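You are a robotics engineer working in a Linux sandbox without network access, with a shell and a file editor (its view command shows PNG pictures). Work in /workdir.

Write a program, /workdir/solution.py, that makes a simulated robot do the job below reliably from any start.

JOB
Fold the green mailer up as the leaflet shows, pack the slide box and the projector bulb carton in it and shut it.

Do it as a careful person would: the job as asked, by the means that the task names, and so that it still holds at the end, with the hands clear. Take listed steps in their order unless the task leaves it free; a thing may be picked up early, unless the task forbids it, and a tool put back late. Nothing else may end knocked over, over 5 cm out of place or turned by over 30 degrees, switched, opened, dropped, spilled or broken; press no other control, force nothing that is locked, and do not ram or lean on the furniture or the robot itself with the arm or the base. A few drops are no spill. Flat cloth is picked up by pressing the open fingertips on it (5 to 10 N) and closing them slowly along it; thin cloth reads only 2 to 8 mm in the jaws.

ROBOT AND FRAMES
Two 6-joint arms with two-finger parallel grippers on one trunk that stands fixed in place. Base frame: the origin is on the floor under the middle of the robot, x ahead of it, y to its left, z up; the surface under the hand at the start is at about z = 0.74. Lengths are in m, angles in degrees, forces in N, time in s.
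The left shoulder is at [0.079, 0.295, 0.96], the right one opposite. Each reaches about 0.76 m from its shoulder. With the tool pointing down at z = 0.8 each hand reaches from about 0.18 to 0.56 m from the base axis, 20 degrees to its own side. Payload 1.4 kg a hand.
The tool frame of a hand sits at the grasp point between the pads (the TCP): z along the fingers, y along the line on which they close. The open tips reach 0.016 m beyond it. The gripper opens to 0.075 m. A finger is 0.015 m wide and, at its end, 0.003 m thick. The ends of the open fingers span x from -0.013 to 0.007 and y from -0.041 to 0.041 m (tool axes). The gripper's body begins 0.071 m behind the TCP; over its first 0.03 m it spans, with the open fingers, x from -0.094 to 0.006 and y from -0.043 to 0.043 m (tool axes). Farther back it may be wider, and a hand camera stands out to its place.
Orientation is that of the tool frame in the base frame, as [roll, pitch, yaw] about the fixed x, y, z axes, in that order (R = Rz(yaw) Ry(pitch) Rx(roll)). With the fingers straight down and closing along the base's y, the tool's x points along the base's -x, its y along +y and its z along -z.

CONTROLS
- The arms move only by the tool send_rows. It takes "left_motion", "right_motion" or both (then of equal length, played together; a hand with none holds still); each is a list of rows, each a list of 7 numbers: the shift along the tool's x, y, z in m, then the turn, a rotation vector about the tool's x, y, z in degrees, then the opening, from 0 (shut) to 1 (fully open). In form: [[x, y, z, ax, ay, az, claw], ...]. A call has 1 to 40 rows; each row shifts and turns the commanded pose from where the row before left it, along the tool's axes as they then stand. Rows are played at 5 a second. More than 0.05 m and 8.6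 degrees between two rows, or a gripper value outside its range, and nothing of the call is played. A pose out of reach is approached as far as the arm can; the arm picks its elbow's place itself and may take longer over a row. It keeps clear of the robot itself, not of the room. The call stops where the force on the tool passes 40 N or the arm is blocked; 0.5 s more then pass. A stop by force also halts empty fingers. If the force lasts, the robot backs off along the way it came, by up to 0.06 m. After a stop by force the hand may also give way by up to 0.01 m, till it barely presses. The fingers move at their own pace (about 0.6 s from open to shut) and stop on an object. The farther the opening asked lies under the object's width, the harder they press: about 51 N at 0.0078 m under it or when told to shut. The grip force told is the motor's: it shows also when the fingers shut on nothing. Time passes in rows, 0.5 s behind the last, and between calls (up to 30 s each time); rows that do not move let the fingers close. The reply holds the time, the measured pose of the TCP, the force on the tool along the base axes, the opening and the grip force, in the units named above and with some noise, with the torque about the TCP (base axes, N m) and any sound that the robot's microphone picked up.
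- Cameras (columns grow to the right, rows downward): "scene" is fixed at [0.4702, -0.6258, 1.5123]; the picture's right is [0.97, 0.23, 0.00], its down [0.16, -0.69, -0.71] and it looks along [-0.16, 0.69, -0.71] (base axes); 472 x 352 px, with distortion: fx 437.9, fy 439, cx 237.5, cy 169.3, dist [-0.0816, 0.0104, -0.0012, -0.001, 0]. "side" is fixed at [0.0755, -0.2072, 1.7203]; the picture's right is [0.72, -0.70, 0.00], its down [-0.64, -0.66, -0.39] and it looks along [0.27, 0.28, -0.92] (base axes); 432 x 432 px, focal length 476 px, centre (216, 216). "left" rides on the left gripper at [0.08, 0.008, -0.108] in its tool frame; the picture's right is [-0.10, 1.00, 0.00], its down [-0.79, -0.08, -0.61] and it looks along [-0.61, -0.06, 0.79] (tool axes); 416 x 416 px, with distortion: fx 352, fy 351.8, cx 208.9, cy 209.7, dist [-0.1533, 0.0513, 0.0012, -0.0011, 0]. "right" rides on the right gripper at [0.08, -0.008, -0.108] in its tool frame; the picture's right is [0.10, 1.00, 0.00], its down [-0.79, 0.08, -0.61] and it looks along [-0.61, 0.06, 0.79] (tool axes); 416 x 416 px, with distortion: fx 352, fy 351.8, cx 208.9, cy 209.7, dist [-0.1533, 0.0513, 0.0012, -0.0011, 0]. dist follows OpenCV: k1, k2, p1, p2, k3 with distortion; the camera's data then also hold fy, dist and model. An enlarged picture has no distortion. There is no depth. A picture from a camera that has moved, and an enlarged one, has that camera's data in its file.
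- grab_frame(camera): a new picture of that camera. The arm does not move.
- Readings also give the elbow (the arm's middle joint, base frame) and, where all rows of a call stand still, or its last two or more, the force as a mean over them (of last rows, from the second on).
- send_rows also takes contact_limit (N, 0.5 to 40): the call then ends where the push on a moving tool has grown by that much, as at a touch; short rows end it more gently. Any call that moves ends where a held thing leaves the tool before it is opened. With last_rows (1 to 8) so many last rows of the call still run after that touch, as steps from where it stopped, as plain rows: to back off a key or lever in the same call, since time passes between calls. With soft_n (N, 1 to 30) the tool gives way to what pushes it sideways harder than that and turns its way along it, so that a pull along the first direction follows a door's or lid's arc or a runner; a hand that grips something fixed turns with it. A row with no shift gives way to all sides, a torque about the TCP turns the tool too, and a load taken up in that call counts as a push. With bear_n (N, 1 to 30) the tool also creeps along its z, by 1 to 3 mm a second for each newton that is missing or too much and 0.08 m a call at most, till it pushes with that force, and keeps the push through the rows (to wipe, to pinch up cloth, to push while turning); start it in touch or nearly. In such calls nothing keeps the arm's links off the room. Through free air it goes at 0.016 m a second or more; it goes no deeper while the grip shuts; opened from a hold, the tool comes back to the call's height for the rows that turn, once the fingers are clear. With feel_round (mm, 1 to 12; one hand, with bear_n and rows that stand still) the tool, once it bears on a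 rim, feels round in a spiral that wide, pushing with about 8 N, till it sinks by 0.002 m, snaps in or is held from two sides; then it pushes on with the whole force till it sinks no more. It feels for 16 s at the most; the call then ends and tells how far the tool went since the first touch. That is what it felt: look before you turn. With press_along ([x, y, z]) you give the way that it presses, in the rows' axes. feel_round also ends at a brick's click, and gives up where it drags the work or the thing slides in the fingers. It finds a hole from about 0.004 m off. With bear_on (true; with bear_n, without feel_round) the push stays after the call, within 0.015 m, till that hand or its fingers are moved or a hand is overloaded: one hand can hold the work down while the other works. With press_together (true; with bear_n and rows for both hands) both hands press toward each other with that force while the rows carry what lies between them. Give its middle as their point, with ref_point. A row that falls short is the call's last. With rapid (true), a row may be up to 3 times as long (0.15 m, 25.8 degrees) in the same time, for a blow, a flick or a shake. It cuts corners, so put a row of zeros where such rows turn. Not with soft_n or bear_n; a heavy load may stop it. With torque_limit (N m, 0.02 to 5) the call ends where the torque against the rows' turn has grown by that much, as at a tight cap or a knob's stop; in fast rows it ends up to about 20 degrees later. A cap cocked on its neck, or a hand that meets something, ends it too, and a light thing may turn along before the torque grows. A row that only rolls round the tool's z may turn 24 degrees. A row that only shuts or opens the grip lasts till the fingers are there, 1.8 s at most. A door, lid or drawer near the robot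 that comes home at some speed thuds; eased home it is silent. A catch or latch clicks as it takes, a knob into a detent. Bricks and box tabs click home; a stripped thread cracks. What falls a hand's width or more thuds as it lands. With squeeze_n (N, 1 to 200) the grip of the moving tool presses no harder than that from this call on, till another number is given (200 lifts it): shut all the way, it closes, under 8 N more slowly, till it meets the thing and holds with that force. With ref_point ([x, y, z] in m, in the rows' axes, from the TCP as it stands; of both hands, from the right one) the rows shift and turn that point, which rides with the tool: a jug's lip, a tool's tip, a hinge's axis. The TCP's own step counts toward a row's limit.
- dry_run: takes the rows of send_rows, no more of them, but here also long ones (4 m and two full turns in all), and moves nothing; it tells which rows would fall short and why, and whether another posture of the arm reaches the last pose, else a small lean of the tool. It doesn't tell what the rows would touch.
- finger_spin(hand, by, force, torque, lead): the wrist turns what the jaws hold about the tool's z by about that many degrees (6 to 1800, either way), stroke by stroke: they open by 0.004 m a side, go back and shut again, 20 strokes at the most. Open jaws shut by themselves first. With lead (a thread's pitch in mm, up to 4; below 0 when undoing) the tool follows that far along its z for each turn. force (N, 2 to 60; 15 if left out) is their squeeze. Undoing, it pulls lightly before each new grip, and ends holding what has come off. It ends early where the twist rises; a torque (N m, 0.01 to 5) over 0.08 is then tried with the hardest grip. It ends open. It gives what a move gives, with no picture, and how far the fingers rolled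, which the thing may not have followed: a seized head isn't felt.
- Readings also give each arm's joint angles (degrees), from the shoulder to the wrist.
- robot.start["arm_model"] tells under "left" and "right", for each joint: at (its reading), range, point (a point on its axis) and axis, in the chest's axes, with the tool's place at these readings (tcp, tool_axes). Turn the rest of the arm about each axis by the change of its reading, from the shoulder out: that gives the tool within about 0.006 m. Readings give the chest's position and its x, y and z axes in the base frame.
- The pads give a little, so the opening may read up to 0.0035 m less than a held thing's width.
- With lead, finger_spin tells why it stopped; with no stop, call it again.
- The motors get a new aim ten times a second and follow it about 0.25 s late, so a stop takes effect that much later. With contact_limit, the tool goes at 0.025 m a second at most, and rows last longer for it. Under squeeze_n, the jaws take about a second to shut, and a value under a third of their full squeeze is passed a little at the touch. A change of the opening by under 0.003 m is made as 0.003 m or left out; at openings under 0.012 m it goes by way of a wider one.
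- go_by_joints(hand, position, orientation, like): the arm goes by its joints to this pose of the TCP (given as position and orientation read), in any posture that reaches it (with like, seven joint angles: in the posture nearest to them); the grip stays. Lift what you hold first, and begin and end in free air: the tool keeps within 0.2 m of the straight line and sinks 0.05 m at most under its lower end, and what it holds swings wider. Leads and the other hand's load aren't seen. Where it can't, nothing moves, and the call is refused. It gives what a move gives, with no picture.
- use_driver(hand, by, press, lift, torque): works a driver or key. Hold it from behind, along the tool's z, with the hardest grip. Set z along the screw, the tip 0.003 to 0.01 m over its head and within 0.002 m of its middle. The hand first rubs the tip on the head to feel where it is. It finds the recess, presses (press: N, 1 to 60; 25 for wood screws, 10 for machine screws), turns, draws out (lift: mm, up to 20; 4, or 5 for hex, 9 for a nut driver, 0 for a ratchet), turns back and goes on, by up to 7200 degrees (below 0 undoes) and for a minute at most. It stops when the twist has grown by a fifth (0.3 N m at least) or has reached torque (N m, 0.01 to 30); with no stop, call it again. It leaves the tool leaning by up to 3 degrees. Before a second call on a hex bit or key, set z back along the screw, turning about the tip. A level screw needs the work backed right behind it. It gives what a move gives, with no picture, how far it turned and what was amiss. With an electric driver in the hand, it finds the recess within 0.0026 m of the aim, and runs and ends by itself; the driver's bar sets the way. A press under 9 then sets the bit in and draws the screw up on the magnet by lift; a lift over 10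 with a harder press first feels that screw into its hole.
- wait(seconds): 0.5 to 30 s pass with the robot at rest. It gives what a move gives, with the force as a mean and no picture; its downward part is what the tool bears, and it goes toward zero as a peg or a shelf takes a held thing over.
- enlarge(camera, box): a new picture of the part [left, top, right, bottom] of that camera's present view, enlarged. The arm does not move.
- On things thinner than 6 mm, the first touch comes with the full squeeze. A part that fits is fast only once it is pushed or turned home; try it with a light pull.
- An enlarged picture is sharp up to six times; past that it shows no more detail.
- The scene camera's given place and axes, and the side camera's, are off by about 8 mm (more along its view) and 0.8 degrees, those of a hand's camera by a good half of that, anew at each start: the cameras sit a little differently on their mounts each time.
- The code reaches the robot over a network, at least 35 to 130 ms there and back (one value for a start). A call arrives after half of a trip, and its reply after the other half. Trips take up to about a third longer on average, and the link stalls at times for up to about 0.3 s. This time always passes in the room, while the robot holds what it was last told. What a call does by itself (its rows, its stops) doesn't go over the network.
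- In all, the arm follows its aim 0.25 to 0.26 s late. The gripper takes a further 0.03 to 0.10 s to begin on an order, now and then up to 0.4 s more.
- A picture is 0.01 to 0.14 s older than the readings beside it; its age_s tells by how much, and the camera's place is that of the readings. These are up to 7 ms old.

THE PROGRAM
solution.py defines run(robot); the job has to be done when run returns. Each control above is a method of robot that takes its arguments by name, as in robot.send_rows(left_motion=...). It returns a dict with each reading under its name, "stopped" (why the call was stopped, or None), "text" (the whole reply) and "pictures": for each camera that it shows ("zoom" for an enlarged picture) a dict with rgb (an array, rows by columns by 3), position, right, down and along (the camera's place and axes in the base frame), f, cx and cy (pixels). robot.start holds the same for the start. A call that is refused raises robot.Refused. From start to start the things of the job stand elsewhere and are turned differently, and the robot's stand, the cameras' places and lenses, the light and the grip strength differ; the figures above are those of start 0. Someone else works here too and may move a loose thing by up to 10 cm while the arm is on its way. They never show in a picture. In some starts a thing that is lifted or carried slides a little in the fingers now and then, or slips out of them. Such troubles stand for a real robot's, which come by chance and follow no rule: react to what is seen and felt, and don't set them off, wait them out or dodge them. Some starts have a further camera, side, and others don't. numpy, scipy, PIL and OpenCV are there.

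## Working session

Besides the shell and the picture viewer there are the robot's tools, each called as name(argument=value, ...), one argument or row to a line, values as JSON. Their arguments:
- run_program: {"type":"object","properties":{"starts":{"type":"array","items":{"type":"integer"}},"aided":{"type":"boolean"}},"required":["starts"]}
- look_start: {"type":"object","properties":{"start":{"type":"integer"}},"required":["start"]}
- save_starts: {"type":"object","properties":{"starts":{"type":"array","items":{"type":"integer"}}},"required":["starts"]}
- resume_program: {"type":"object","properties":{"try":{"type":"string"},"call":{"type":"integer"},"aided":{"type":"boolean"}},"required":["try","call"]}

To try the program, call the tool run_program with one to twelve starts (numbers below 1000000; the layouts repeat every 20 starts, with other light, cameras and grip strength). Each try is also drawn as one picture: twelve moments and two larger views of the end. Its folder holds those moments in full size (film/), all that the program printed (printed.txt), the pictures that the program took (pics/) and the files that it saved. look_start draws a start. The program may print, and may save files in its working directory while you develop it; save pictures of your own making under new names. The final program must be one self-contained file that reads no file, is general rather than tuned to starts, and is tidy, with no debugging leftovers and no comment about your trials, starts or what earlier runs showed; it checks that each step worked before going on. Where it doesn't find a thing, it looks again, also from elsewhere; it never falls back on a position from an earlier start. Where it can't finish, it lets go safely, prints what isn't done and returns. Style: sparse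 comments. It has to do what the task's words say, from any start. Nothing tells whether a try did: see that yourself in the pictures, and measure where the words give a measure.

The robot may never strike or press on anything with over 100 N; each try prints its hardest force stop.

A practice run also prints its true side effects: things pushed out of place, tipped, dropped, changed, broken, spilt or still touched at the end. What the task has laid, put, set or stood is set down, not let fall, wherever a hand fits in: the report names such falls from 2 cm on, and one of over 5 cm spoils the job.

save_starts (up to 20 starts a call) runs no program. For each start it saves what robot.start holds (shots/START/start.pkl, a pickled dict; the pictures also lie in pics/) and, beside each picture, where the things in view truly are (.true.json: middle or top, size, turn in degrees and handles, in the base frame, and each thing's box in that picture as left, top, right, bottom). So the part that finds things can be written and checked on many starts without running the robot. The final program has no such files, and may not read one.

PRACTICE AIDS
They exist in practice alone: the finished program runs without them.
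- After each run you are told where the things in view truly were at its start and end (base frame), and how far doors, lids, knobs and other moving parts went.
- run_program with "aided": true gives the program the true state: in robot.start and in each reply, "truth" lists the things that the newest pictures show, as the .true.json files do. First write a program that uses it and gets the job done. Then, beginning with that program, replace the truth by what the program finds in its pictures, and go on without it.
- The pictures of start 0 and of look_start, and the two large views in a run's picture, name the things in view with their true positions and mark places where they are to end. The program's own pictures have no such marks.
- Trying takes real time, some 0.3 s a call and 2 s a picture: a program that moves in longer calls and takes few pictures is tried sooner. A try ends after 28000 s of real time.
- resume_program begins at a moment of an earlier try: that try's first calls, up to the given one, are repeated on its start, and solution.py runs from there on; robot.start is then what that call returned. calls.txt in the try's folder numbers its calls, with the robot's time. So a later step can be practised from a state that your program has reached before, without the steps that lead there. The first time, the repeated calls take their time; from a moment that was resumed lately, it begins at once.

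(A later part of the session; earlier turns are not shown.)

```bash
cd /workdir; wc -l src/*.py; sed -n 1,470p src/job.py
```

```text
    23 src/aid.py
   198 src/arms.py
   110 src/base.py
    20 src/cam0.py
    72 src/ctl0.py
   164 src/devkit.py
   124 src/devkit_old.py
    86 src/eyes.py
   916 src/job.py
   155 src/job_old1.py
   606 src/job_old2.py
   694 src/job_old3.py
   778 src/job_old4.py
    45 src/model.py
    65 src/room.py
   245 src/sight.py
    27 src/tools.py
  4328 total


def pad(gap):
    """The inner corner of the outer finger's tip, as a point of a left hand."""
    return np.array([0, gap / 2, 0.016])


def behind(end, degrees, r, v, off):
    """The point off mm outside the back wall (end 1) or the front wall (end -1), r from its crease."""
    c, s = np.cos(np.radians(degrees)), np.sin(np.radians(degrees))
    return np.array([end * (51.7 + r * c + off * s), v, r * s - off * c])


def fold_force(end, degrees, r, rest=0.0, down=0.0):
    """What it takes to hold a wall there, plus a share of that toward the crease."""
    a = np.radians(degrees)
    force = 4.7 * np.clip(degrees - rest, 0, 0.45 * degrees + 3) / r
    return force * np.array([-end * (np.sin(a) + down * np.cos(a)), 0, np.cos(a) - down * np.sin(a)])


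def lid_pose(degrees):
    return panel_poses(np.eye(4), {"back": 89.5, "lid": degrees})["lid"]


def side_creases(side):
    return [f"{side} {part}" for part in ("outer", "top", "inner")]


def slack(goal):
    goal.push = np.zeros(3)
    return goal


TRAY, BOX = station(0.39), station(0.365)
REST = placed((280, 420, 960), lean(0, 0, X))
TOUR = ((15, 90, -120, -40, -20, 240), (0, -20, 110, -60, -20, 260), (15, 40, 110, 60, 80, 330), (45, -20, -10, 20, 60, 320),
        (45, -40, -100, -40, 80, 240), (65, -10, -80, -60, 40, 320), (65, -10, -90, -20, 40, 310), (55, 0, -40, 40, -20, 330),
        (50, 10, -50, 40, 20, 310), (10, 90, 50, 60, 80, 280), (0, -10, -70, 0, 60, 240), (35, -40, -100, -40, -60, 220))
# The hand's tilt, bearing and roll while a flap of the lid is at 0, 30, 90, 120, 150 and 170 degrees.
TUCK_POSTURES = ((50, 50, 45, 42, 40, 40), (-8, -4, 14, 35, 58, 70), (0, 0, 20, 60, 120, 150))
WING_POSTURES = ((58, 58, 58, 58, 62, 64), (-12, -7, 14, 24, 42, 54), (-5, -15, 0, 0, 0, 0))
# By the lid's angle: the tuck's bend, the fingertip's place on it, its push inward and down, and the hand's tilt.
FORK = np.array([(0, 102, 30, 0, 5, 8), (8, 105, 30, 0, 5, 5), (15, 108, 30, 0, 5.5, 0), (30, 113, 32, 0, 6.5, 0), (38, 116, 34, 0, 7, -2),
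                 (45, 118, 35, 0.3, 7.5, -4), (52, 119, 35, 0.7, 8, -7), (59, 118, 35, 1, 8, -12), (67, 115, 35, 1.2, 8, -19)]).T


class Job:
    def __init__(self, robot):
        self.robot, self.arms = robot, Arms(robot)
        self.eyes = Eyes(robot, self.arms)
        self.frame = self.home = np.eye(4)
        self.angle = dict.fromkeys(CREASES, 0.0)
        self.item, self.loose = {}, []

    def goal(self, side, T, gap=None, push=(0, 0, 0), tip=TIP):
        """A goal given for the left hand in the mailer's frame; the right hand takes its mirror image."""
        flip = np.array([1, 1 if side == "left" else -1, 1])
        return Goal(self.frame @ sided(side, T), gap, self.frame[:3, :3] @ (flip * push), flip * tip)

    def point(self, side, p, R, gap=None, push=(0, 0, 0), tip=TIP):
        return self.goal(side, placed(p, R, tip), gap, push, tip)

    def where(self, side, tip=TIP):
        """Where a point of the hand is, in mm and as a left hand would have it."""
        return 1000 * at(sided(side, inv(self.frame) @ self.arms[side].true()), tip)

    def move(self, side, *goals, **options):
        self.arms.go({side: list(goals)}, **options)

    def press(self, side, force=18):
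        """Bears down where the hand is, as hard as its soft wrist allows."""
        a = self.arms[side]
        give = np.degrees(np.abs(a.torques(a.aim_q, np.r_[Z, np.cross(a.aim[:3, :3] @ TIP, Z)])[1] / STIFF)).max()
        self.move(side, Goal(push=-Z * min(force, 10 / give)))

    def hold(self, side, u, v, R, gap=0.06, force=18):
        self.unload(side)
        self.move(side, self.point(side, (u, v, 45), R, gap), self.point(side, (u, v, 14), R), step=0.025)
        self.move(side, self.point(side, (u, v, 2), R), step=0.004)
        self.press(side, force)

    def against(self, side, goals, **options):
        """Moves one hand while the other, which holds the mailer, takes up its push."""
        holder, braces = self.arms[other(side)], []
        for g in goals:
            level = g.push * [1, 1, 0]
            braces.append(Goal(push=holder.push[2] * Z - 0.7 * level, twist=-0.7 * np.cross(at(g.T, g.tip) - at(holder.aim, TIP), level)[2]))
        self.arms.go({side: goals, holder.side: braces}, **options)

    def rise(self, side, height=0.05):
        a = self.arms[side]
        self.move(side, Goal(a.aim, push=np.zeros(3)), Goal(pose(Z * height) @ a.aim))

    def holds(self, side):
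        return self.arms[side].push.any()

    def unload(self, side, height=0.035):
        if self.holds(side):
            self.rise(side, height)

    def withdraw(self):
        """Sets down what the hands carry, lets go of what they hold or push, and takes them back the way they came."""
        for s, a in self.arms.arm.items():
            if a.taken is not None:
                with suppress(Trouble):
                    self.travel(s, pose(0.012 * Z) @ a.taken, height=0.84)
                    self.put(s, a.taken)
            here = np.argmin([np.linalg.norm(misfit(T, a.true()) * np.repeat((1, 0.002), 3)) for T in a.trail])
            with suppress(Trouble):
                self.move(s, *[Goal(T, push=0 * Z) for T in a.trail[here::-1]])
            with suppress(Trouble):
                self.move(s, Goal(gap=a.opening + 0.008, push=0 * Z), rest=3, squeeze_n=200)
                self.move(s, Goal(a.aim @ pose(-0.06 * Z)), step=0.015)
            with suppress(Trouble):
                self.retire(s)

    @contextmanager
    def attempt(self, doubt={}):
        """If the step inside goes wrong, the hands are drawn back and the mailer is looked at anew."""
        try:
            yield
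        except Trouble as trouble:
            print(f"Drawing back, as {trouble}.")
            self.withdraw()
            self.locate(doubt)

    def insist(self, step, least, tries=4):
        """Repeats a step till the creases in least are seen to stay folded that far."""
        for attempt in range(tries + 1):
            short = [c for c in least if self.angle[c] < least[c]]
            if not short:
                return
            if attempt == tries:
                raise Trouble(f"the crease '{short[0]}' does not stay folded")
            with self.attempt(dict.fromkeys(least, (0, 120))):
                step(attempt)

    def slide(self, target):
        """One stroke of two fingertips that slide the mailer toward the target. They creep ahead of it on the way."""
        flanks = mm((0, 135, 0), (0, -135, 0))
        share = min(1, 0.125 / np.linalg.norm(at(target, flanks) - at(self.frame, flanks), axis=1).max())
        goal, beyond = (blend(self.frame, target, share * gain) for gain in (1, 1.33))
        strokes = {}
        for s, sign in zip(SIDES, (1, -1)):
            for spot in mm((-15, 135, 1), (20, 125, 1), (35, 110, 1), (70, 102, 1)) * (1, sign, 1):
                spot = spot - (at(inv(goal) @ beyond, spot) - spot) / 2
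                strokes[s] = at(self.frame, spot), at(beyond, spot)
                if min(p[0] for p in strokes[s]) > 0.235:
                    break

        def both(end, up=0.0, down=0.0, pull=0.0):
            return {s: Goal(pose(p[end] + up * Z) @ sided(s, placed((0, 0, 0), lean(15, 0, X))), 0, pull * unit(p[1] - p[0]) - down * Z) for s, p in strokes.items()}

        for s, g in both(0, 0.02).items():
            self.travel(s, g.T, 0, 0.8)
        self.arms.go(both(0, 0.002), step=0.005)
        self.arms.go(both(0, 0, 7))
        with suppress(Trouble):
            self.arms.go({s: [g, both(1, 0, 7, 3)[s]] for s, g in both(0, 0, 7, 3).items()}, step=0.012, rest=1)
            for _ in range(3):
                lag = {s: (strokes[s][1] - at(self.arms[s].true(), TIP)) * [1, 1, 0] for s in SIDES}
                log('lag ' + ' '.join(f3(lag[s][:2]) + f3(self.arms[s].force, 1) for s in SIDES))
                if max(map(np.linalg.norm, lag.values())) < 0.005:
                    break
                self.arms.go({s: Goal(pose(np.clip(0.8 * lag[s], -0.012, 0.012)) @ self.arms[s].aim) for s in SIDES}, step=0.006, rest=1)
        self.arms.go({s: Goal(pose((at(a.true(), TIP) - at(a.aim, TIP)) * [1, 1, 0]) @ a.aim, push=-4 * Z) for s, a in self.arms.arm.items()})
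        self.arms.go({s: [Goal(push=0 * Z), Goal(pose(0.035 * Z) @ a.aim)] for s, a in self.arms.arm.items()})
        self.frame = goal
        self.see()

    def lies(self, target, leeway=1.0):
        return np.abs(misfit(target, self.frame)[[0, 1, 5]] / (0.008, 0.01, 2.5)).max() < leeway

    def drag(self, target, leeway=1.0):
        """Slides the mailer to the target, unless it is there within the leeway."""
        for attempt in range(8):
            if self.lies(target, max(1, attempt / 3) if attempt else leeway):
                return
            with self.attempt():
                self.slide(target)
        raise Trouble("the mailer does not slide into place")

    def pry(self, side, u, v, inward, degrees, margin=4):
        """Lifts a flat flap. One fingertip stands beyond its crease, the other pad grips its edge, and the hand rocks over."""
        way = -1 if inward @ X > 0.5 else 1
        axis, upright = np.cross(Z, inward), axes(-Z, -way * inward)
        R, toe = rot(axis, -3) @ upright, pad(way * FULL)
        start = np.array([u, v, -1.5]) - margin * inward
        foot = start + 75 * inward + 3 * Z
        self.move(side, self.point(side, start + 40 * Z, R, FULL, tip=toe), self.point(side, start + 10 * Z, R, tip=toe))

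        def rocked(a):
            return self.point(side, foot, rot(axis, a) @ upright, 0.045, -21 * Z, pad(-way * (FULL - margin / 1000)))

        with suppress(Trouble):
            planted = self.point(side, start + 55 * inward + 2.5 * Z, R, push=-24 * Z, tip=pad(-way * 0.035))
            self.move(side, self.point(side, start, R, tip=toe), planted, step=0.004)
            self.move(side, Goal(gap=0.045), rocked(1), turn=0.5, squeeze_n=8)
            log('pry1', side)
            self.move(side, rocked(4), rocked(degrees), turn=7, rest=8, squeeze_n=14)
            log('pry2', side)
        a = self.arms[side]
        self.move(side, Goal(gap=a.opening + 0.005, push=0 * Z), Goal(pose(0.03 * Z) @ a.aim), squeeze_n=200)

    def reaches(self, side, *poses):
        return all(self.arms[side].solve(pose(Z * lift) @ T)[1] > 4 for T in poses for lift in (0, 0.05))

    def grasp(self, side, places, steep=False):
        return next((G for G in grasps(steep) if self.reaches(side, *(T @ G for T in places))), None)

    def travel(self, side, T, gap=None, height=0.86):
        """Goes up, across and down to T."""
        self.unload(side)
        a = self.arms[side]
        self.move(side, *[Goal(P, gap) for P in (*a.raised(a.aim, height), *a.raised(T, height), T)])

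    def spot_item(self, name, near):
        """Takes a close look whether the item is about there, and notes its pose if so."""
        views = self.eyes.look(at(near, ring(name, 0)), 0.5, 26)
        score, T = match_label(views, name, near)
        log_item(views, name, near, T, score)
        if score > 0.55:
            self.item[name] = T
        return score > 0.55

    def make_way(self, side):
        self.move(side, self.point(side, (-30, 230, 130), lean(15, 10)))

    def viewpoints(self, sides):
        """Yields once as the hands are, and then from each of a few other places."""
        yield
        for y in (300, 80):
            for side in sides:
                self.retire(other(side))
                self.travel(side, sided(side, placed((300, y, 930), lean(0, 12))), 0)
                self.arms.wait(0.5)
                yield

    def find(self, name):
        """Looks for an item where it was, and then all over the table."""
        if name in self.item and self.spot_item(name, self.item[name]):
            return
        order = 1 if name == "slide box" else -1
        for _ in self.viewpoints(SIDES[::order]):
            for half in TABLE_HALVES[::order]:
                if any(self.spot_item(name, T) for T in candidates(self.eyes.look(half, 0.15), name)[:3]):
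                    return
        raise Trouble(f"the {name} is not found")

    def pick(self, name, plan):
        """Takes an item up. The plan gives the hand, the grasp and the place to go to for the pose that the item has."""
        width = SIZE[name][1]
        for _ in range(6):
            side, G, place = plan(self.item[name])
            was = self.item[name]
            self.travel(side, pose(0.045 * Z) @ was @ G, min(FULL, width + 0.024))
            over = self.arms[side].aim
            self.find(name)
            moved = misfit(was, self.item[name])
            if np.linalg.norm(moved[:2]) > 0.012 or abs(moved[5]) > 10 or not np.allclose(self.arms[side].aim, over):
                continue
            T = self.item[name] @ G
            self.move(side, Goal(pose(0.03 * Z) @ T), Goal(T), step=0.01)
            self.move(side, Goal(gap=0), rest=7, squeeze_n=20)
            log('picked', side)
            if abs(self.arms[side].opening - width) < 0.005:
                self.arms[side].taken = T
                return side, G, place
            self.move(side, Goal(gap=FULL), Goal(pose(0.08 * Z) @ T), rest=1, squeeze_n=200)
            self.find(name)
        raise Trouble(f"the {name} cannot be picked up")

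    def put(self, side, T):
        a = self.arms[side]
        self.move(side, Goal(T, push=-2 * Z), step=0.004, rest=2)
        log('put', side)
        a.taken = None
        self.move(side, Goal(gap=a.opening + 0.006, push=0 * Z), rest=3, squeeze_n=200)

    def parking(self, name, T, needed, wanted):
        """A hand, a grasp and a place for the item at T: off the ground that is needed, and if it can be off that wanted later."""
        side = "left" if T[1, 3] > 0 else "right"
        others = [footprint(n, P, 0.02) for n, P in self.item.items() if n != name]
        for ground in (Ground(needed + wanted + others), Ground(needed + others)):
            for place in spots(side):
                if ground.around(footprint(name, place)) > 0.014:
                    for spot in (place, place @ pose(R=rot(Z, 180))):
                        G = self.grasp(side, [T, spot])
                        if G is not None:
                            return side, G, spot
        raise Trouble(f"there is no place for the {name}")

    def clear(self, name, needed, wanted=()):
        """Takes an item off the ground that is needed; if no more ground is wanted, to where it is easy to take."""
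        for _ in range(4):
            T = self.item[name]
            handy = wanted or self.grasp("left" if T[1, 3] > 0 else "right", [T], steep=True) is not None
            if handy and Ground(needed).around(footprint(name, T)) > 0.008:
                return True
            with self.attempt():
                side, G, spot = self.pick(name, lambda T: self.parking(name, T, needed, list(wanted)))
                self.travel(side, pose(0.012 * Z) @ spot @ G, height=0.775)
                self.put(side, spot @ G)
                self.move(side, Goal(pose(0.07 * Z) @ spot @ G))
                self.item[name] = spot
            self.find(name)
        return False

    def retire(self, *sides):
        """Takes the hands out of the way, to where their cameras overlook the table."""
        self.arms.go({s: [Goal(T) for T in (*self.arms[s].raised(self.arms[s].aim, 0.9), sided(s, REST))] for s in sides}, step=0.045, turn=8, rest=2)

    def tour(self, side):
        """Pictures of the blank from the hand's camera, in many postures."""
        centre = np.clip(at(self.frame, mm(60, 0, 0)), (0.35, -0.09, 0), (0.41, 0.09, 1))
        mount, views = self.eyes.mount["left"], []
        for *posture, x, y, distance in TOUR:
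            R = aimed(*posture)
            T = pose(centre) @ sided(side, pose(mm(x, y, 0) - R @ at(mount, mm(0, 0, distance)), R))
            try:
                self.move(side, Goal(T), step=0.045, turn=8, rest=2)
                views.append(self.eyes.grab(side))
            except Trouble:
                pass
        self.move(side, Goal(pose([0.3, 0, 0.95]) @ sided(side, pose(0.25 * Y, lean(0)))), step=0.045, turn=8)
        self.retire(side)
        return views

    def survey(self):
        """Finds the blank, and uses it to learn where the arms and the cameras truly are."""
        self.retire(*SIDES)
        for _ in range(4):
            views = [self.eyes.grab(name) for name in self.eyes.lens]
            self.frame = scan(greenness(views), faces(self.angle, 0.022), station(0.33), 0.25, 70, 14)
            points = at(self.frame, 1.2 * RIM)
            views = [self.eyes.zoom(name, points) for name in self.eyes.fixed] + self.tour("left") + self.tour("right")
            views += [self.eyes.zoom(name, points) for name in self.eyes.fixed]
            views = [v for v in views if self.eyes.align(v, self.frame, 0.07)]
            if min(sum(v.name == s for v in views) for s in SIDES) < 7:
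                continue
            self.frame, misfits = self.eyes.calibrate(views, self.frame)
            log_survey(views, misfits)
            for s in SIDES:
                self.arms[s].resync()
            if np.sort(misfits)[-2] < 2.5:
                return
        raise Trouble("the mailer is not found")

    def see(self, doubt={}):
        """Looks where the mailer is and how it is folded. The creases in doubt may be anywhere in their ranges."""
        extremes = [faces({**self.angle, **{c: span[k] for c, span in doubt.items()}}, 0.02) for k in (0, 1)]
        views = self.eyes.look(at(self.frame, np.vstack(extremes)))
        if views:
            frame, angle, share = track(views, self.frame, self.angle, doubt, self.loose)
            log_see(views, frame, angle, doubt, share)
            if share < 0.35:
                raise Trouble("the mailer is not where it should be")
            self.frame, self.angle = pose([*frame[:2, 3], TABLE + HALF], rot(Z, swing(X, frame[:3, 0], Z))), angle

    def locate(self, doubt={}):
        """Looks for the mailer where it was, and then all round."""
        with suppress(Trouble):
            return self.see(doubt)
        for _ in self.viewpoints(SIDES):
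            views = [self.eyes.grab(name) for name in self.eyes.lens]
            self.frame = scan(greenness(views), faces(self.angle, 0.016), self.frame, 0.16, 45, 14)
            with suppress(Trouble):
                return self.see(doubt)
        raise Trouble("the mailer is not found")

    def watch(self, *sides):
        """Takes the hands to where their cameras see the mailer from the side."""
        self.arms.go({s: self.point(s, (-10, 215, 120), lean(30, 0, X), FULL) for s in sides}, rest=2)

    def square(self):
        """Clears the table and slides the blank in front of the robot, little farther out than it has reached so far."""
        for name in SIZE:
            self.find(name)
        self.home = station(np.clip(at(self.frame, RIM)[:, 0].max() + 0.008 - LENGTH, 0.27, 0.305))
        cleared = {name: self.clear(name, sweep(self.frame, self.home), ELBOW_ROOM) for name in SIZE}
        self.locate()
        self.drag(self.home)
        for name in SIZE:
            if not cleared[name]:
                self.find(name)
            if not self.clear(name, ELBOW_ROOM):
                raise Trouble(f"the {name} stays in the way")

    def lift_back(self):
        """A finger slips under the ear and lifts the back wall, as far as the holding hand leaves it room."""
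        gap, room = 0.06, self.frame[0, 3] > 0.29
        tip, most, stiff = pad(gap), 107 if room else 70, 2 * (self.angle["back"] < 12)

        def finger(a, v=66):
            R = aimed(np.interp(a, (70, 120), (81, 71)), np.interp(a, (70, 100), (5, -2)), np.clip(a - 42, 0, 70))
            return self.point("left", behind(1, a, 55, v, 2), R, gap, fold_force(1, a, 55, 15) + np.interp(a, (35, 70), (stiff, 0)) * Z, tip)

        def wedge(p, tilt=69, push=(0, 0, 0)):
            return self.point("left", p, aimed(tilt, 5), gap, push, tip)

        self.move("left", self.point("left", (70, 165, 70), aimed(30, 25), gap, tip=tip), wedge((95, 150, 25)))
        self.hold("right", *((-24, 45) if room else (268 - 1000 * self.frame[0, 3], 22)), lean(42, 0, X), 0.05)
        self.move("left", wedge((95, 142, 1)), wedge((95, 140, 1), push=(0, 0, -1.5)), wedge((95, 100, 1), push=(0, -1.5, -1.5)), step=0.005)
        self.against("left", [wedge((95, 88, 1), push=(0, -2.5, -1.5)), wedge((95, 66, 1), push=(0, -4, -1))], step=0.004, rest=3)
        log('wedged', 'left')
        self.against("left", [wedge((96, 66, 10), 72, (0, -2, 2)), finger(27)], turn=3)
        log('under', 'left')
        self.against("left", [finger(a) for a in np.linspace(34, most, most // 10)])
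        self.arms.wait(8)
        log('raised', 'left')
        self.against("left", [slack(finger(*k)) for k in ((0.75 * most, 70), (0.6 * most, 74), (0.47 * most, 78), (0.47 * most, 150))])
        self.rise("right", 0.03)
        self.move("left", self.point("left", (60, 200, 120), aimed(45, -20)))
        self.see({"back": (0, 90), "left back ear": (0, 50)})

    def raise_back(self):
        def lifted():
            return at(panel_poses(np.eye(4), self.angle)["left back ear"], mm(95, 127, 0))[2]

        def step(attempt):
            self.drag(station(0.305) if self.angle["back"] > 20 else self.home, 1.8)
            if lifted() < 0.008:
                self.watch("right")
                self.travel("left", self.point("left", (80, 94, 60), lean(0)).T, FULL, 0.8)
                self.pry("left", 80, 127, -Y, 25)
                self.see({"left back ear": (0, 50)})
            if lifted() > 0.006:
                self.lift_back()

        self.loose = ["back"]
        self.insist(step, {"back": 44}, 8)

    def over_back(self, attempt):
        """Pinches an ear, whose crease passes the turn on to the wall, and bends the wall as far over as it goes."""
        self.drag(station(0.32), 4.5)
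        first, asked, ear = self.angle["back"], 146, max(self.angle["left back ear"], np.interp(self.angle["back"], (44, 56), (7, 2)))

        def grip(a, away=0, gap=None, down=0.0, ear=ear):
            T, flatter = (panel_poses(np.eye(4), {"back": a, "left back ear": e})["left back ear"] for e in (ear, min(ear, 8)))
            R = flatter[:3, :3] @ axes(rot(Z, -57) @ -Y, Z)
            return self.point("left", 1000 * at(T, mm(85, 106, 0)) - away * R[:, 2], R, gap, (0, 0, -down))

        def bent(a, down, ear=0.0):
            return grip(a, down=down, ear=np.interp(a, (62, 90, 127, 160), (ear, 0, 0, -30)))

        self.move("right", self.point("right", (-10, 170, 70), lean(42, 0, X), 0.07))
        self.move("left", grip(first, 75, 0.028), grip(first, 35), grip(first), step=0.02)
        self.move("left", Goal(gap=0), rest=6, squeeze_n=50)
        log('pinched', 'left')
        self.frame, self.angle["back"] = station(0.34) @ pose(R=rot(Z, -2)), max(first, 62)
        self.move("left", grip(self.angle["back"], down=0.3), step=0.008, turn=3, rest=2)
        self.see()
        self.hold("right", -10, 155, lean(42, 0, X), 0.07)
        self.move("left", *[bent(a, np.interp(a, (55, 110), (2.5, 6)), ear) for a in np.linspace(self.angle["back"], asked, 15)], rest=2)
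        self.angle["left back ear"] = 0
        for _ in range(3):
            log(f'over {asked:.0f}', 'left')
            self.see({"back": (100, 150)})
            if self.angle["back"] > 141:
                break
            asked += min(7, 145 - self.angle["back"])
            self.move("left", bent(asked, 7), turn=3, rest=2)
        self.arms.wait(12)
        self.move("left", *[bent(a, np.interp(a, (90, 130), (0.5, 5))) for a in np.linspace(asked, 86, 10)])
        self.move("left", Goal(gap=0.028, push=0 * Z), rest=3, squeeze_n=200)
        self.move("left", grip(84, 60, ear=0), self.point("left", (30, 200, 120), aimed(40)))
        self.rise("right", 0.06)
        self.see({"back": (20, 100)})

    def back_wall(self):
```

```bash
cd /workdir; sed -n 470,700p src/job.py
```

```text
    def back_wall(self):
        self.insist(self.over_back, {"back": 77}, 3)

    def pry_front(self, attempt):
        self.drag(TRAY, 2 if attempt else 1)
        self.move("right", self.point("right", (-10, 170, 80), lean(40, 0, X)))
        self.pry("left", -116.3 + self.angle["front"] / 8, 66, X, 29)
        self.see({"front": (0, 50)})

    def over_front(self, attempt):
        """A fingertip bends the front wall as far over as it goes. It pushes near the holding hand, so as not to turn the mailer."""
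        def finger(a):
            flank = np.radians(max(a, 76))
            p = behind(-1, a, 64.6, -70, 5) + 12 * np.array([np.cos(flank), 0, -np.sin(flank)])
            force = fold_force(-1, a, 55, 10, np.interp(a, (10, 50, 80), (1.5, 0.7, 0.3)))
            return self.point("left", np.maximum(p, (-200, -100, 6)), lean(35, 21, X), 0, force)

        self.drag(TRAY, 2.5)
        self.hold("right", -10, 150, lean(42, 0, X), 0.07)
        first, asked = self.angle["front"], 156 + 6 * attempt
        self.travel("left", pose(mm(-12, 0, 20)) @ finger(first).T, 0, 0.83)
        self.move("left", Goal(pose(-0.012 * X) @ finger(first).T), step=0.004)
        self.against("left", [finger(a) for a in np.linspace(first, asked, 2 + int((asked - first) / 7))])
        log('fold', 'left')
        self.arms.wait(14)
        self.against("left", [slack(finger(a)) for a in np.linspace(asked, 65, 5)[1:]])
        self.see({"front": (20, 100)})
        self.rise("left", 0.06)

    def front_wall(self):
        self.insist(self.pry_front, {"front": 15}, 7)
        self.loose = ["back", "front"]
        self.insist(self.over_front, {"front": 77}, 3)

    def ear(self, side, wall):
        """Turns an ear in and presses it against its wall, so that it springs back to about square.
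        Only the fingertip touches it, low down, as the wall would give otherwise."""
        (end, off), name = (1, 5) if wall == "back" else (-1, -10), f"left {wall} ear"
        tilts, yaws = ((-5, -5, 0, 19), (45, 55, 75, 75)) if wall == "back" else ((12, 12, 3, -10), (70,) * 4)

        def finger(a, shift=(0, 0, 0)):
            T = panel_poses(np.eye(4), {wall: 78, name: a})[name]
            tilt, yaw = (np.interp(a, (0, 45, 100, 160), k) for k in (tilts, yaws))
            p = np.maximum(1000 * at(T, mm(end * 69, 112, -6)), (-99, 0, 15)) + shift
            force = np.interp(a, (-10, 10, 50, 80, 170), (0, 3, 3, 1.8, 1.8))
            return self.point(side, p, rot(X, -37) @ rot(Y, -tilt) @ rot(Z, yaw) @ lean(0), 0, force * T[:3, 2])

        self.move(side, finger(-25, (0, 75, 80)), finger(-25, (off, 42, 28)))
        self.move(side, finger(-25, (off, 0, 0)), finger(-20), step=0.015)
        self.against(side, [finger(a) for a in np.linspace(-10, 175, 21)])
        log('ear', side)
        self.arms.wait(2)
        self.against(side, [slack(finger(a)) for a in np.linspace(175, 70, 12)[1:]] + [slack(finger(65, (0, 65, 85)))])
        self.see({f"{side} {wall} ear": (0, 130), wall: (50, 90)})

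    def ears(self):
        """The other hand stands in the box, where its fingers also keep the walls from passing upright."""
        def step(attempt):
            holder, R = other(side), lean(15, 0, X)
            if not self.holds(holder):
                self.drag(TRAY, 2)
                self.move(side, self.point(side, (-30, 210, 120), lean(30)))
                self.rise(holder, max(0, 0.84 - self.arms[holder].aim[2, 3]))
                self.move(holder, self.point(holder, (-5, 120, 100), R, 0.05), self.point(holder, (0, 45, 90), R))
                self.hold(holder, 0, 45, R, FULL)
                self.see()
            self.ear(side, wall)

        self.unload("right", 0.09)
        for side in SIDES[::-1]:
            for wall in ("back", "front"):
                self.insist(step, {f"{side} {wall} ear": 80}, 3)
            self.unload(other(side), 0.09)

    def pinch_front(self, side):
        """Takes the front wall between the pads and holds it upright."""
        def grip(a, up=0, gap=None, push=0, back=0):
            R = rot(Y, a - 90 - back) @ lean(24, 0, X)
            return self.point(side, behind(-1, a, 44, 48, 0) - up * R[:, 2], R, gap, (0, 0, -push))

        first = self.angle["front"]
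        back = np.clip(first - 72, 0, 17)
        self.move(side, grip(first, 65, 0.04, back=back), grip(first, back=back), grip(first, back=back / 6))
        self.move(side, Goal(gap=0), rest=6, squeeze_n=30)
        log('pinched', side)
        self.move(side, grip(first, push=4), grip(89, push=8), turn=4)
        self.angle["front"] = 89
        self.see()

    def prop_back(self, side):
        def finger(a, v=69, off=4, f=0):
            return self.point(side, behind(1, a, 48, v, off), aimed(77, 9), 0, (-f, 0, 0))

        clear, first = self.point(side, (10, 165, 90), lean(42, 18), 0), min(78, self.angle["back"] - 2)
        self.move(side, clear, finger(first, 150, 12), finger(first, off=10), step=0.02)
        self.move(side, finger(90, f=2), step=0.004, rest=4)
        self.move(side, finger(76, off=6), step=0.004)
        self.move(side, finger(76, 150, 12), clear, step=0.02)
        self.see({"back": (60, 92)})

    def raise_flap(self, side):
        """The holder tips the mailer, so that a finger gets under the side flap. It stands the flap up and bends it over the ears."""
        holder, (outer, top, inner) = other(side), side_creases(side)
        level, bear, sign = self.arms[holder].aim, self.arms[holder].push[2] * Z, 1 if side == "left" else -1
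        bend = min(60, self.angle[top] + self.angle[inner])

        def arc(centre, a, r, force, out=42, near=24):
            c, s = np.cos(np.radians(a)), np.sin(np.radians(a))
            return self.point(side, (-30, centre[0] + r * c, centre[1] + r * s), lean(out, near), 0, (0, -s * force, c * force))

        def lifting(a, r):
            return arc((83.3, 0), a, r, np.interp(a, (3, 25), (0, 1.1)), np.interp(a, (20, 70), (52, 42)), np.interp(a, (10, 50), (10, 24)))

        self.move(side, self.point(side, (-30, 238, 70), lean(52, 10), 0))
        tipped = about(at(self.frame, mm(0, -sign * 83.3, 0)), self.frame[:3, 0], 6.5 * sign) @ level
        self.arms.go({holder: Goal(tipped, push=-Z), side: lifting(2.5, 150)}, step=0.015, turn=2, rest=2)
        self.move(side, lifting(3, 123), step=0.01)
        self.arms.go({holder: Goal(level, push=bear), side: lifting(5, 121)}, step=0.008, turn=2)
        self.angle.update({c: max(5, self.angle[c]) for c in (outer, top, inner)})
        self.see({outer: (0, self.angle[outer] + 15)})
        self.against(side, [lifting(a + bend / 2, 118 * np.cos(np.radians(bend / 2))) for a in range(15, 90, 10)])
        self.against(side, [arc((83.3, 65), a, 51, 2) for a in np.linspace(90 + bend, 165, 6)])
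        self.angle.update({outer: 90, top: 72, inner: max(12, self.angle[inner])})
        self.see({outer: (0, 100), top: (0, 100)})
        if self.angle[outer] < 75 or self.angle[top] < 45:
            raise Trouble(f"the {side} flap has not come up")

    def sweep_in(self, side):
        """The other hand takes the flap over and sweeps the inner wall down, with the first one behind the outer wall."""
        sweeper = other(side)
        if self.holds(sweeper):
            self.move(sweeper, Goal(gap=0.03, push=0 * Z), rest=2, squeeze_n=200)
            self.rise(sweeper, 0.075)
        self.move(sweeper, self.point(sweeper, (-20, 10, 120), lean(20, 23), 0), self.point(sweeper, (-3, -27, 105), lean(20, 23)))
        self.move(sweeper, self.point(sweeper, (-3, -25, 68), lean(20, 23), 0, (0, 0, -2)), step=0.01)
        R = lean(42, 24)
        self.move(side, self.point(side, (-30, 55, 100), R, 0), self.point(side, (-10, 108, 85), R), self.point(side, (-10, 96, 45), R), step=0.02)
        self.see({side + " top": (40, 110)})
        for v, z, out, push, back in ((-26, 40, 25, (0, -2), 0), (-45, 18, 30, (-1, -1), 1), (-64, 11, 38, (-3, -1), 3)):
            self.arms.go({sweeper: self.point(sweeper, (-10, v, z), lean(out, 23), 0, (0, *push)), side: self.point(side, (-10, 88, 40), R, 0, (0, -back, 0))}, step=0.012)
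            log('in', sweeper)

    def clamp(self, side):
        """The two hands squeeze the walls onto the ears. The one inside then draws its wall down and plants itself on the base."""
        sweeper, R = other(side), lean(42, 24)
        for z, push, back in ((11, (-6, 0), 6), (11, (-10, 0), 10), (11, (-12, 0), 12), (5, (-8, -6), 8), (5, (-4, -10), 2)):
            self.arms.go({sweeper: self.point(sweeper, (-10, -72, z), lean(40, 24), 0, (0, *push)), side: self.point(side, (-10, 88, 22), R, 0, (0, -back, 0))}, step=0.012, rest=2)
            log('in', sweeper)
        self.move(side, Goal(push=0 * Z), self.point(side, (-10, 115, 70), R))
        self.angle.update({side + " top": 81, side + " inner": 95})
        self.see()

    def presser(self, side, z, push=(0, 0), v=78, u=-12):
        return self.point(side, (u, v, z), lean(17, 24), 0.004, (0, *push))

    def seat(self, side):
        """Presses on the top strip while the other hand keeps the tab over its slot."""
        sweeper = other(side)
        self.move(side, self.presser(side, 110, v=130), self.presser(side, 85))
        self.move(side, self.presser(side, 71), self.presser(side, 69, (0, -6)), step=0.005, rest=2)
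        for f, b, z, d in ((6, 4, 5, 4), (10, 5, 10, 0), (14, 5, 12, 0), (18, 5, 12, 0), (18, 1, 12, 0)):
            if not self.arms.clicks:
                self.arms.go({sweeper: self.point(sweeper, (-8, -73, z), lean(42, 24), 0, (0, -b, -d)), side: self.presser(side, 69, (-0.5 * b, -f))}, rest=4)
                log(f'seat {f} {self.arms.clicks}', side)

    def latch(self, side):
        """Works the inner wall home till its tab is heard to click. The hand on top holds the box down while the other leaves it."""
        sweeper = other(side)

        def inside(p, out, down=0):
            return self.point(sweeper, p, lean(out, 24), 0, (0, 0, -down))

        for attempt in range(3):
            if attempt:
                self.arms.go({sweeper: inside((-10, -72, 5), 40, 10), side: self.presser(side, 69, (0, -6))})
                self.move(side, self.presser(side, 70), self.presser(side, 90), self.presser(side, 110, v=130))
                self.see()
                self.move(side, self.point(side, (-10, 110, 70), lean(42, 24), 0), self.point(side, (-10, 90, 22), lean(42, 24)), step=0.015)
            self.clamp(side)
            if not self.arms.clicks and self.angle["back"] < 87:
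                self.prop_back(side)
            self.seat(side)
            if self.arms.clicks:
                break
        self.arms.go({sweeper: inside((-10, -68, 9), 41), side: self.presser(side, 68, (0, -15))}, rest=2)
        log('pressed', side)
        self.move(sweeper, inside((-11, -55, 25), 40), inside((-12, -10, 80), 35), step=0.012)
        log('out', sweeper)
        self.move(sweeper, inside((-10, 50, 110), 25), inside((-20, 150, 120), 25))
        self.rise(side, 0.05)
        self.move(side, self.point(side, (-20, 150, 120), lean(25, 20)))
        self.angle.update({f"{side} front ear": 90, f"{side} back ear": 90, **dict(zip(side_creases(side), (90, 86, 93)))})
        self.see({side + " outer": (40, 92)})

    def side_wall(self, side):
        """Rolls a side wall. It is done when its tab has clicked and it stands with the hands off."""
        outer, top, inner = side_creases(side)
        for attempt in range(4):
            with self.attempt({outer: (0, 92)}):
                if self.angle[outer] < 80:
                    if attempt:
                        self.see({outer: (0, 80), top: (0, 80), inner: (0, 80)})
                    self.arms.clicks = 0
                    self.bring(other(side), 1.5)
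                    if self.angle["back"] < 78:
                        self.prop_back(side)
                    self.raise_flap(side)
                self.sweep_in(side)
                self.latch(side)
            if self.angle[outer] >= 80 and self.arms.clicks:
                return
        if self.angle[outer] < 80:
            raise Trouble(f"the {side} wall does not stay rolled")
        print(f"The {side} wall stands, but its tab was not heard to click.")

    def left_wall(self):
        self.side_wall("left")

    def right_wall(self):
        self.side_wall("right")
        self.angle.update(front=89.5, back=90)
        self.loose = []

    def in_box(self, name, floor):
        """Whether the item is seen lying in the box, if need be from above."""
        place = self.frame @ pose(mm(4, 0, 0) + floor * Z, rot(Z, 90))
        found = self.spot_item(name, place)
        for side in SIDES:
            if not found:
                beside, above = (self.point(side, (-40, v, 135), lean(0, 0, X), FULL) for v in (215, 90))
                self.move(side, beside, above, rest=2)
```

```bash
cd /workdir; sed -n 700,920p src/job.py
```

```text
                self.move(side, beside, above, rest=2)
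                found = self.spot_item(name, place)
                self.move(side, beside)
        return found

    def lay_in(self, name, floor):
        """Sets an item down in the box, with the hand tipped back a little to stay off the lid."""
        def spot(yaw, u=7, v=0, z=0):
            return self.frame @ pose(mm(u, v, z + 3) + floor * Z, rot(Y, -5) @ rot(Z, yaw))

        def plan(T):
            side = "left" if T[1, 3] > self.frame[1, 3] else "right"
            self.make_way(other(side))
            for G in grasps(True) + grasps():
                for yaw in (90, -90):
                    if self.reaches(side, T @ G, spot(yaw) @ G):
                        return side, G, yaw
            raise Trouble(f"the {name} is out of reach")

        def through(*places, step):
            self.move(side, *[Goal(spot(yaw, *p) @ G) for p in places], step=step)

        side, G, yaw = self.pick(name, plan)
        sign, over, low = (1 if side == "left" else -1), 80 - 1000 * floor, 22 - 1000 * floor
        self.travel(side, pose(spot(yaw, -45, sign * 245, low)[:3, 3], self.item[name][:3, :3]) @ G, height=0.772)
        through((-45, sign * 235, low), step=0.025)
        self.see()
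        through((-35, sign * 190, low + 5), (-30, sign * 160, over), (-30, sign * 30, over), (-12, 0, over), (-10, 0, over - 25), step=0.025)
        through((5, 0, 10), step=0.012)
        self.put(side, spot(yaw) @ G)
        through((5, 0, 15), step=0.005)
        through((-10, 0, over - 20), (-25, 0, over + 10), (-30, sign * 200, over + 20), step=0.02)
        self.see()

    def stow(self, name, floor):
        for attempt in range(5):
            with self.attempt():
                self.shift(SIDES[attempt % 2], 3.5)
                if attempt and self.in_box(name, floor):
                    return
                if attempt:
                    self.find(name)
                if Ground([rectangle(self.frame, mm(-55, -85), mm(55, 85))]).around(footprint(name, self.item[name])) == 0:
                    break
                self.lay_in(name, floor)
        raise Trouble(f"the {name} does not lie in the box")

    def pack(self):
        self.stow("slide box", HALF)
        self.stow("bulb carton", HALF + SIZE["slide box"][2])

    def bring(self, side, leeway=1.0):
        """Takes the box by its front wall, slides it to its place and keeps hold of it."""
        a = self.arms[side]
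        if not self.holds(side):
            self.make_way(other(side))
            self.pinch_front(side)
        for attempt in range(4):
            if self.lies(BOX, leeway + attempt / 2):
                return
            self.move(side, Goal(push=unit(BOX[:3, 3] - self.frame[:3, 3]) - Z), Goal(BOX @ inv(self.frame) @ a.true()), step=0.012, turn=3, rest=2)
            self.press(side, 8)
            self.frame = BOX
            self.see()
        raise Trouble("the box does not slide into place")

    def let_go(self, side, back=0.07, tilt=12):
        if self.holds(side):
            a = self.arms[side]
            self.move(side, Goal(gap=0.02, push=0 * Z), rest=2, squeeze_n=200)
            T = about(at(a.aim, TIP), self.frame[:3, 1], -tilt) @ a.aim
            self.move(side, Goal(T), Goal(T @ pose(-back * Z)))

    def shift(self, side, leeway=1.0):
        """Sees to it that the box is in its place, and that this hand is off it."""
        if not self.lies(BOX, leeway):
            self.bring(side)
        self.let_go(side)

    def pinch_lid(self, side):
        R = aimed(55, 0, -90)
        self.move(side, self.point(side, (-10, 190, 170), aimed(40, 10, -45), 0.03), *[self.point(side, (53, 48, 125) - d * R[:, 2], R) for d in (100, 0)])
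        self.move(side, Goal(gap=0), rest=6, squeeze_n=50)
        self.press(side, 5)
        self.see()

    def overfold(self, side, name, spot, table, asked, force, give=0.0):
        """Bends a flap of the lid far over with a fingertip at that spot of the blank, so that it springs back to about square.
        The lid may give by so many degrees meanwhile."""
        def finger(a, shift=(0, 0, 0), give=0.0):
            T = panel_poses(np.eye(4), {"back": 89.5, "lid": np.interp(a, (0, 25, 70, 110), (0, give, give, 0)), name: a})[name]
            R = aimed(*(np.interp(a, (0, 30, 90, 120, 150, 170), k) for k in table))
            return self.point(side, 1000 * at(T, mm(*spot, -5)) + shift, R, 0, np.interp(a, (-10, 10), (0, force)) * T[:3, 2])

        self.move(side, finger(-15, (-50, 150, 30)), finger(-15, (0, 100, 20)), finger(-15))
        for part in np.array_split(np.linspace(-10, asked, asked // 9), 4):
            self.against(side, [finger(a, give=give) for a in part])
            log(f'over {part[-1]:.0f}', side)
        self.arms.wait(2)
        self.against(side, [slack(finger(a)) for a in np.linspace(asked, 0.4 * asked, 11)[1:]] + [slack(finger(0.37 * asked, (-10, 110, 30)))])
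        self.see({name.replace("left", side): (0, 130)})

    def tuck(self, attempt):
        if not self.holds("right"):
            self.shift("right", 1.5)
            self.pinch_lid("right")
        self.overfold("left", "tuck", (216.5 + 46, 5), TUCK_POSTURES, 102 + 4 * attempt, 4.4, 5)

    def left_wing(self, attempt):
        if not self.holds("right"):
            self.pinch_lid("right")
        self.overfold("left", "left wing", (116.7 + 40, 72 + 40), WING_POSTURES, 175, 2.8)

    def right_wing(self, attempt):
        self.bring("left")
        self.overfold("right", "left wing", (116.7 + 40, 72 + 40), WING_POSTURES, 175, 2.8, 14 if self.angle["right wing"] < 20 else 5)

    def lid_flaps(self):
        self.insist(self.tuck, {"tuck": 45})
        self.insist(self.left_wing, {"left wing": 88})
        self.let_go("right", 0.1, 0)
        self.insist(self.right_wing, {"right wing": 88}, 5)
        with self.attempt():
            self.shift("left")

    def lay_lid(self):
        """One fingertip lies on the tuck and bends it in, the other on the lid. They lay it over till the tuck is behind the front wall.
        Returns the spot where the one on the lid has got to."""
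        def fork(lid, short=0.0, off=0.0, shift=0.0):
            bend, b, inward, down, tilt = (np.interp(lid, FORK[0], k) for k in FORK[1:])
            P = panel_poses(np.eye(4), {"back": 89.5, "lid": lid, "tuck": bend - short})
            q = 1000 * at(P["tuck"], mm(216.5 + b + short / 10, 8, -1.5))
            R, normal = rot(Y, tilt) @ lean(np.interp(lid, (15, 60), (28, 12)), 0, X), P["lid"][:3, 2]
            gap = (off + 1.5 + (q - 1000 * at(P["lid"], mm(216.5, 0, 0))) @ normal) / -(R[:, 1] @ normal) / 1000
            return self.point("left", q + shift, R, gap, max(0, 1 - short / 40) * np.array([inward, 0, -down]), pad(-gap))

        first, R, lead = self.angle["lid"], lean(28, 0, X), 0.0
        self.move("left", self.point("left", (-80, 70, 180), R), self.point("left", (-60, 40, 222), R), fork(first, 42, 8, 38 * Z), fork(first, 42, 8, 10 * Z))
        self.move("left", fork(first, 22, 8), fork(first, 2, 6), fork(first), step=0.005)
        for part in ((8, 15), (22, 30), (38,), (44,), (49,), (54,), (60,), (67,)):
            self.move("left", *[fork(max(first, a), shift=lead * X) for a in part], step=0.006, rest=2)
            log(f'lid {part[-1]} {lead:.0f}', "left")
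            if part == (44,):
                self.angle["tuck"] = 116
                self.see({"lid": (30, 60)})
            if part[0] > 30:
                lead = np.clip(0.3 * lead + 0.7 * (1000 * at(inv(self.frame) @ self.arms["left"].aim, TIP) - self.where("left"))[0], 0, 9)
        self.angle["tuck"] = 108
        self.see({"lid": (40, 92)})
        return at(inv(lid_pose(self.angle["lid"])), self.where("left", pad(self.arms["left"].opening)) / 1000)[:2]

    def reopen(self):
        """A finger under the tuck pushes the lid upright again, while the other hand holds a corner of the box down."""
        def hook(lid, v=50, under=11, force=0.0):
            T = panel_poses(np.eye(4), {"back": 89.5, "lid": lid, "tuck": tuck})["tuck"]
            return self.point("left", 1000 * at(T, mm(216.5 + 48, v, under)), aimed(76, 2, lid + tuck - 90), 0, -force * T[:3, 2])

        first, tuck = self.angle["lid"], self.angle["tuck"]
        self.move("right", self.presser("right", 110, v=140, u=-42), self.presser("right", 82, v=82, u=-42))
        self.move("right", self.presser("right", 69, (0, -7), 80, -42), step=0.004)
        self.move("left", self.point("left", (-60, 170, 120), aimed(55, 5, 0), 0), hook(first, 120, 14), hook(first, under=14), step=0.02)
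        tuck -= 10
        self.move("left", *[hook(a, force=1.5) for a in np.linspace(first, 0, 9)], rest=8)
        log('opened', "left")
        self.move("left", hook(15), hook(36), hook(36, 140), step=0.012)
        self.move("right", self.presser("right", 69, v=80, u=-42), self.presser("right", 90, v=100, u=-42))
        self.watch(*SIDES)
        self.see({"lid": (0, 64), "tuck": (30, 90)})

    def shut(self, attempt):
        """Lays the lid over and presses it home with one fingertip."""
        def thumb(a, force, gap=FULL, up=0):
            return self.point("left", 1000 * at(lid_pose(a), (*spot, -HALF)) + up * Z, lean(12, 0, X), gap, -force * Z, pad(gap))

        self.watch("right")
        if attempt:
            self.see({"lid": (0, 92), "tuck": (40, 115)})
        if self.angle["lid"] > 64 or self.angle["lid"] > 55 and self.angle["tuck"] > 90:
            spot = mm(171, 8)
            self.travel("left", thumb(self.angle["lid"], 0, up=15).T, FULL, 0.88)
        else:
            if self.angle["lid"] > 35:
                self.reopen()
            spot = self.lay_lid()
            self.move("left", thumb(self.angle["lid"], 6, self.arms["left"].opening), thumb(self.angle["lid"] + 2, 6), step=0.006, turn=4, rest=2)
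        self.angle["tuck"] = 90
        self.see({"lid": (40, 92)})
        self.move("left", thumb(84, 6), thumb(91, 10), step=0.006, rest=2)
        log('lid', "left")
        self.move("left", thumb(90, 0), step=0.001)
        self.rise("left", 0.06)
        self.watch("left")
        self.arms.wait(3)
        self.see({"lid": (20, 92)})

    def close(self):
        self.insist(self.shut, {"lid": 86})
        self.retire(*SIDES)


STEPS = (("find the blank", Job.survey), ("make room", Job.square), ("lift the back wall", Job.raise_back), ("fold the back wall", Job.back_wall),
         ("fold the front wall", Job.front_wall), ("turn the ears in", Job.ears), ("roll the left wall", Job.left_wall),
         ("roll the right wall", Job.right_wall), ("pack the slide box and the bulb carton", Job.pack),
         ("fold the tuck and the wings", Job.lid_flaps), ("shut the lid", Job.close))


def run(robot):
    job = Job(robot)
    for k, (what, step) in enumerate(STEPS):
        try:
            step(job)
        except Exception as trouble:
            print(f"Stopped, as {trouble}. Not done: {'; '.join(left for left, _ in STEPS[k:])}.")
            with suppress(Exception):
                job.withdraw()
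            return
        print(f"Done: {what}.")
```

```bash
cd /workdir; for s in 28 49; do echo "### $s"; d=runs/135_start$s; awk '/== pack/{p=1} p' $d/log.txt | cut -c1-150; done
```

```text
### 28
== pack 515 t=734
 @522 pinch_lid [365 -6] 1   Lin=93?
over 12 l [42 5 211] e [-2 -3 1] g0.0 
over 46 l [12 5 198] e [-5 -1 -6] g0.0 
over 80 l [1 5 175] e [-7 2 -10] g0.0 
over 102 l [5 5 160] e [-6 4 -11] g0.0 
 @533 overfold [367 -6] 2   tu=60
over 31 l [36 109 105] e [-5 -3 -2] g0.0 
over 82 l [14 82 105] e [-5 -5 2] g0.0 
over 134 l [20 48 105] e [1 -5 1] g0.0 
over 175 l [44 33 105] e [-3 -2 -3] g0.0 
 @544 overfold [367 -5] 1   Lwi=98
pinched l [-52 48 44] e [-3 -1 -1] g2.7 
 @553 pinch_front [363 -7] 1   Lin=93/96
over 31 r [27 -109 100] e [-4 0 -1] g0.0 
over 82 r [7 -82 98] e [-2 2 2] g0.0 
over 134 r [20 -48 105] e [6 1 5] g0.0 
over 175 r [44 -33 105] e [7 -1 5] g0.0 
 @563 overfold [364 -7] 1   Rwi=32?
over 31 r [33 -109 104] e [-9 3 1] g0.0 
over 82 r [11 -82 103] e [-4 6 4] g0.0 
over 134 r [20 -48 105] e [6 1 6] g0.0 
over 175 r [44 -33 105] e [7 -2 7] g0.0 
 @573 overfold [364 -7] 1   Rwi=31?
over 31 r [33 -109 104] e [-9 4 1] g0.0 
over 82 r [11 -82 103] e [-3 6 6] g0.0 
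over 134 r [20 -48 105] e [7 1 7] g0.0 
over 175 r [44 -33 105] e [8 -2 7] g0.0 
 @583 overfold [363 -7] 1   Rwi=31?
over 31 r [33 -109 104] e [-9 4 2] g0.0 
over 82 r [11 -82 103] e [-4 5 5] g0.0 
over 134 r [20 -48 105] e [6 3 7] g0.0 
over 175 r [44 -33 105] e [6 -2 5] g0.0 
 @593 overfold [363 -6] 1   Rwi=31?
over 31 r [33 -109 104] e [-9 5 2] g0.0 
over 82 r [11 -82 103] e [-4 6 6] g0.0 
over 134 r [20 -48 105] e [6 3 7] g0.0 
over 175 r [44 -33 105] e [8 -1 8] g0.0 
 @603 overfold [364 -6] 1   Rwi=31?
TROUBLE the crease 'right wing' does not stay folded
### 49
== pack 424 t=661
 @430 pinch_lid [376 1] 2   Lin=93?
over 12 l [42 5 211] e [0 -1 2] g0.0 
over 46 l [12 5 198] e [-3 3 -5] g0.0 
over 80 l [1 5 175] e [-3 4 -10] g0.0 
over 102 l [5 5 160] e [-3 6 -11] g0.0 
 @440 overfold [379 1] 2   tu=60
over 31 l [36 109 105] e [-4 -2 1] g0.0 
over 82 l [14 82 105] e [-2 -3 1] g0.0 
over 134 l [20 48 105] e [3 0 0] g0.0 
over 175 l [44 33 105] e [-1 2 -3] g0.0 
 @450 overfold [379 2] 2   Lwi=98
pinched l [-52 48 44] e [-0 2 -2] g2.8 
 @459 pinch_front [379 1] 3   Lin=93/99
 @464 bring [365 -1] 0   
over 31 r [27 -109 100] e [-6 3 -4] g0.0 
over 82 r [7 -82 98] e [-6 -2 -9] g0.0 
over 134 r [20 -48 105] e [-3 0 -7] g0.0 
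over 175 r [44 -33 105] e [-4 3 -0] g0.0 
 @474 overfold [367 5] 1   li=-0/-7 Rwi=32/52 Rto=86?
over 31 r [33 -109 104] e [-12 5 -3] g0.0 
over 82 r [11 -82 103] e [-8 4 -3] g0.0 
over 134 r [20 -48 105] e [-3 2 -4] g0.0 
over 175 r [44 -33 105] e [-4 2 -5] g0.0 
 @484 overfold [367 4] 0   Rwi=32/69
over 31 r [33 -109 104] e [-12 4 -3] g0.0 
over 82 r [11 -82 103] e [-7 5 -2] g0.0 
over 134 r [20 -48 105] e [-2 3 -4] g0.0 
over 175 r [44 -33 105] e [-4 2 -6] g0.0 
 @494 overfold [366 3] -0   Rwi=32/72
over 31 r [33 -109 104] e [-12 4 -2] g0.0 
over 82 r [11 -82 103] e [-8 4 -2] g0.0 
over 134 r [20 -48 105] e [-4 4 -2] g0.0 
over 175 r [44 -33 105] e [-4 5 -2] g0.0 
 @504 overfold [366 3] -0   Rwi=32? Rto=86/83
over 31 r [33 -109 104] e [-14 4 -2] g0.0 
over 82 r [11 -82 103] e [-7 5 -1] g0.0 
over 134 r [20 -48 105] e [-2 3 -2] g0.0 
over 175 r [44 -33 105] e [-4 3 -3] g0.0 
 @514 overfold [366 3] -0   Rwi=32/78 Rto=86?
TROUBLE the crease 'right wing' does not stay folded
```

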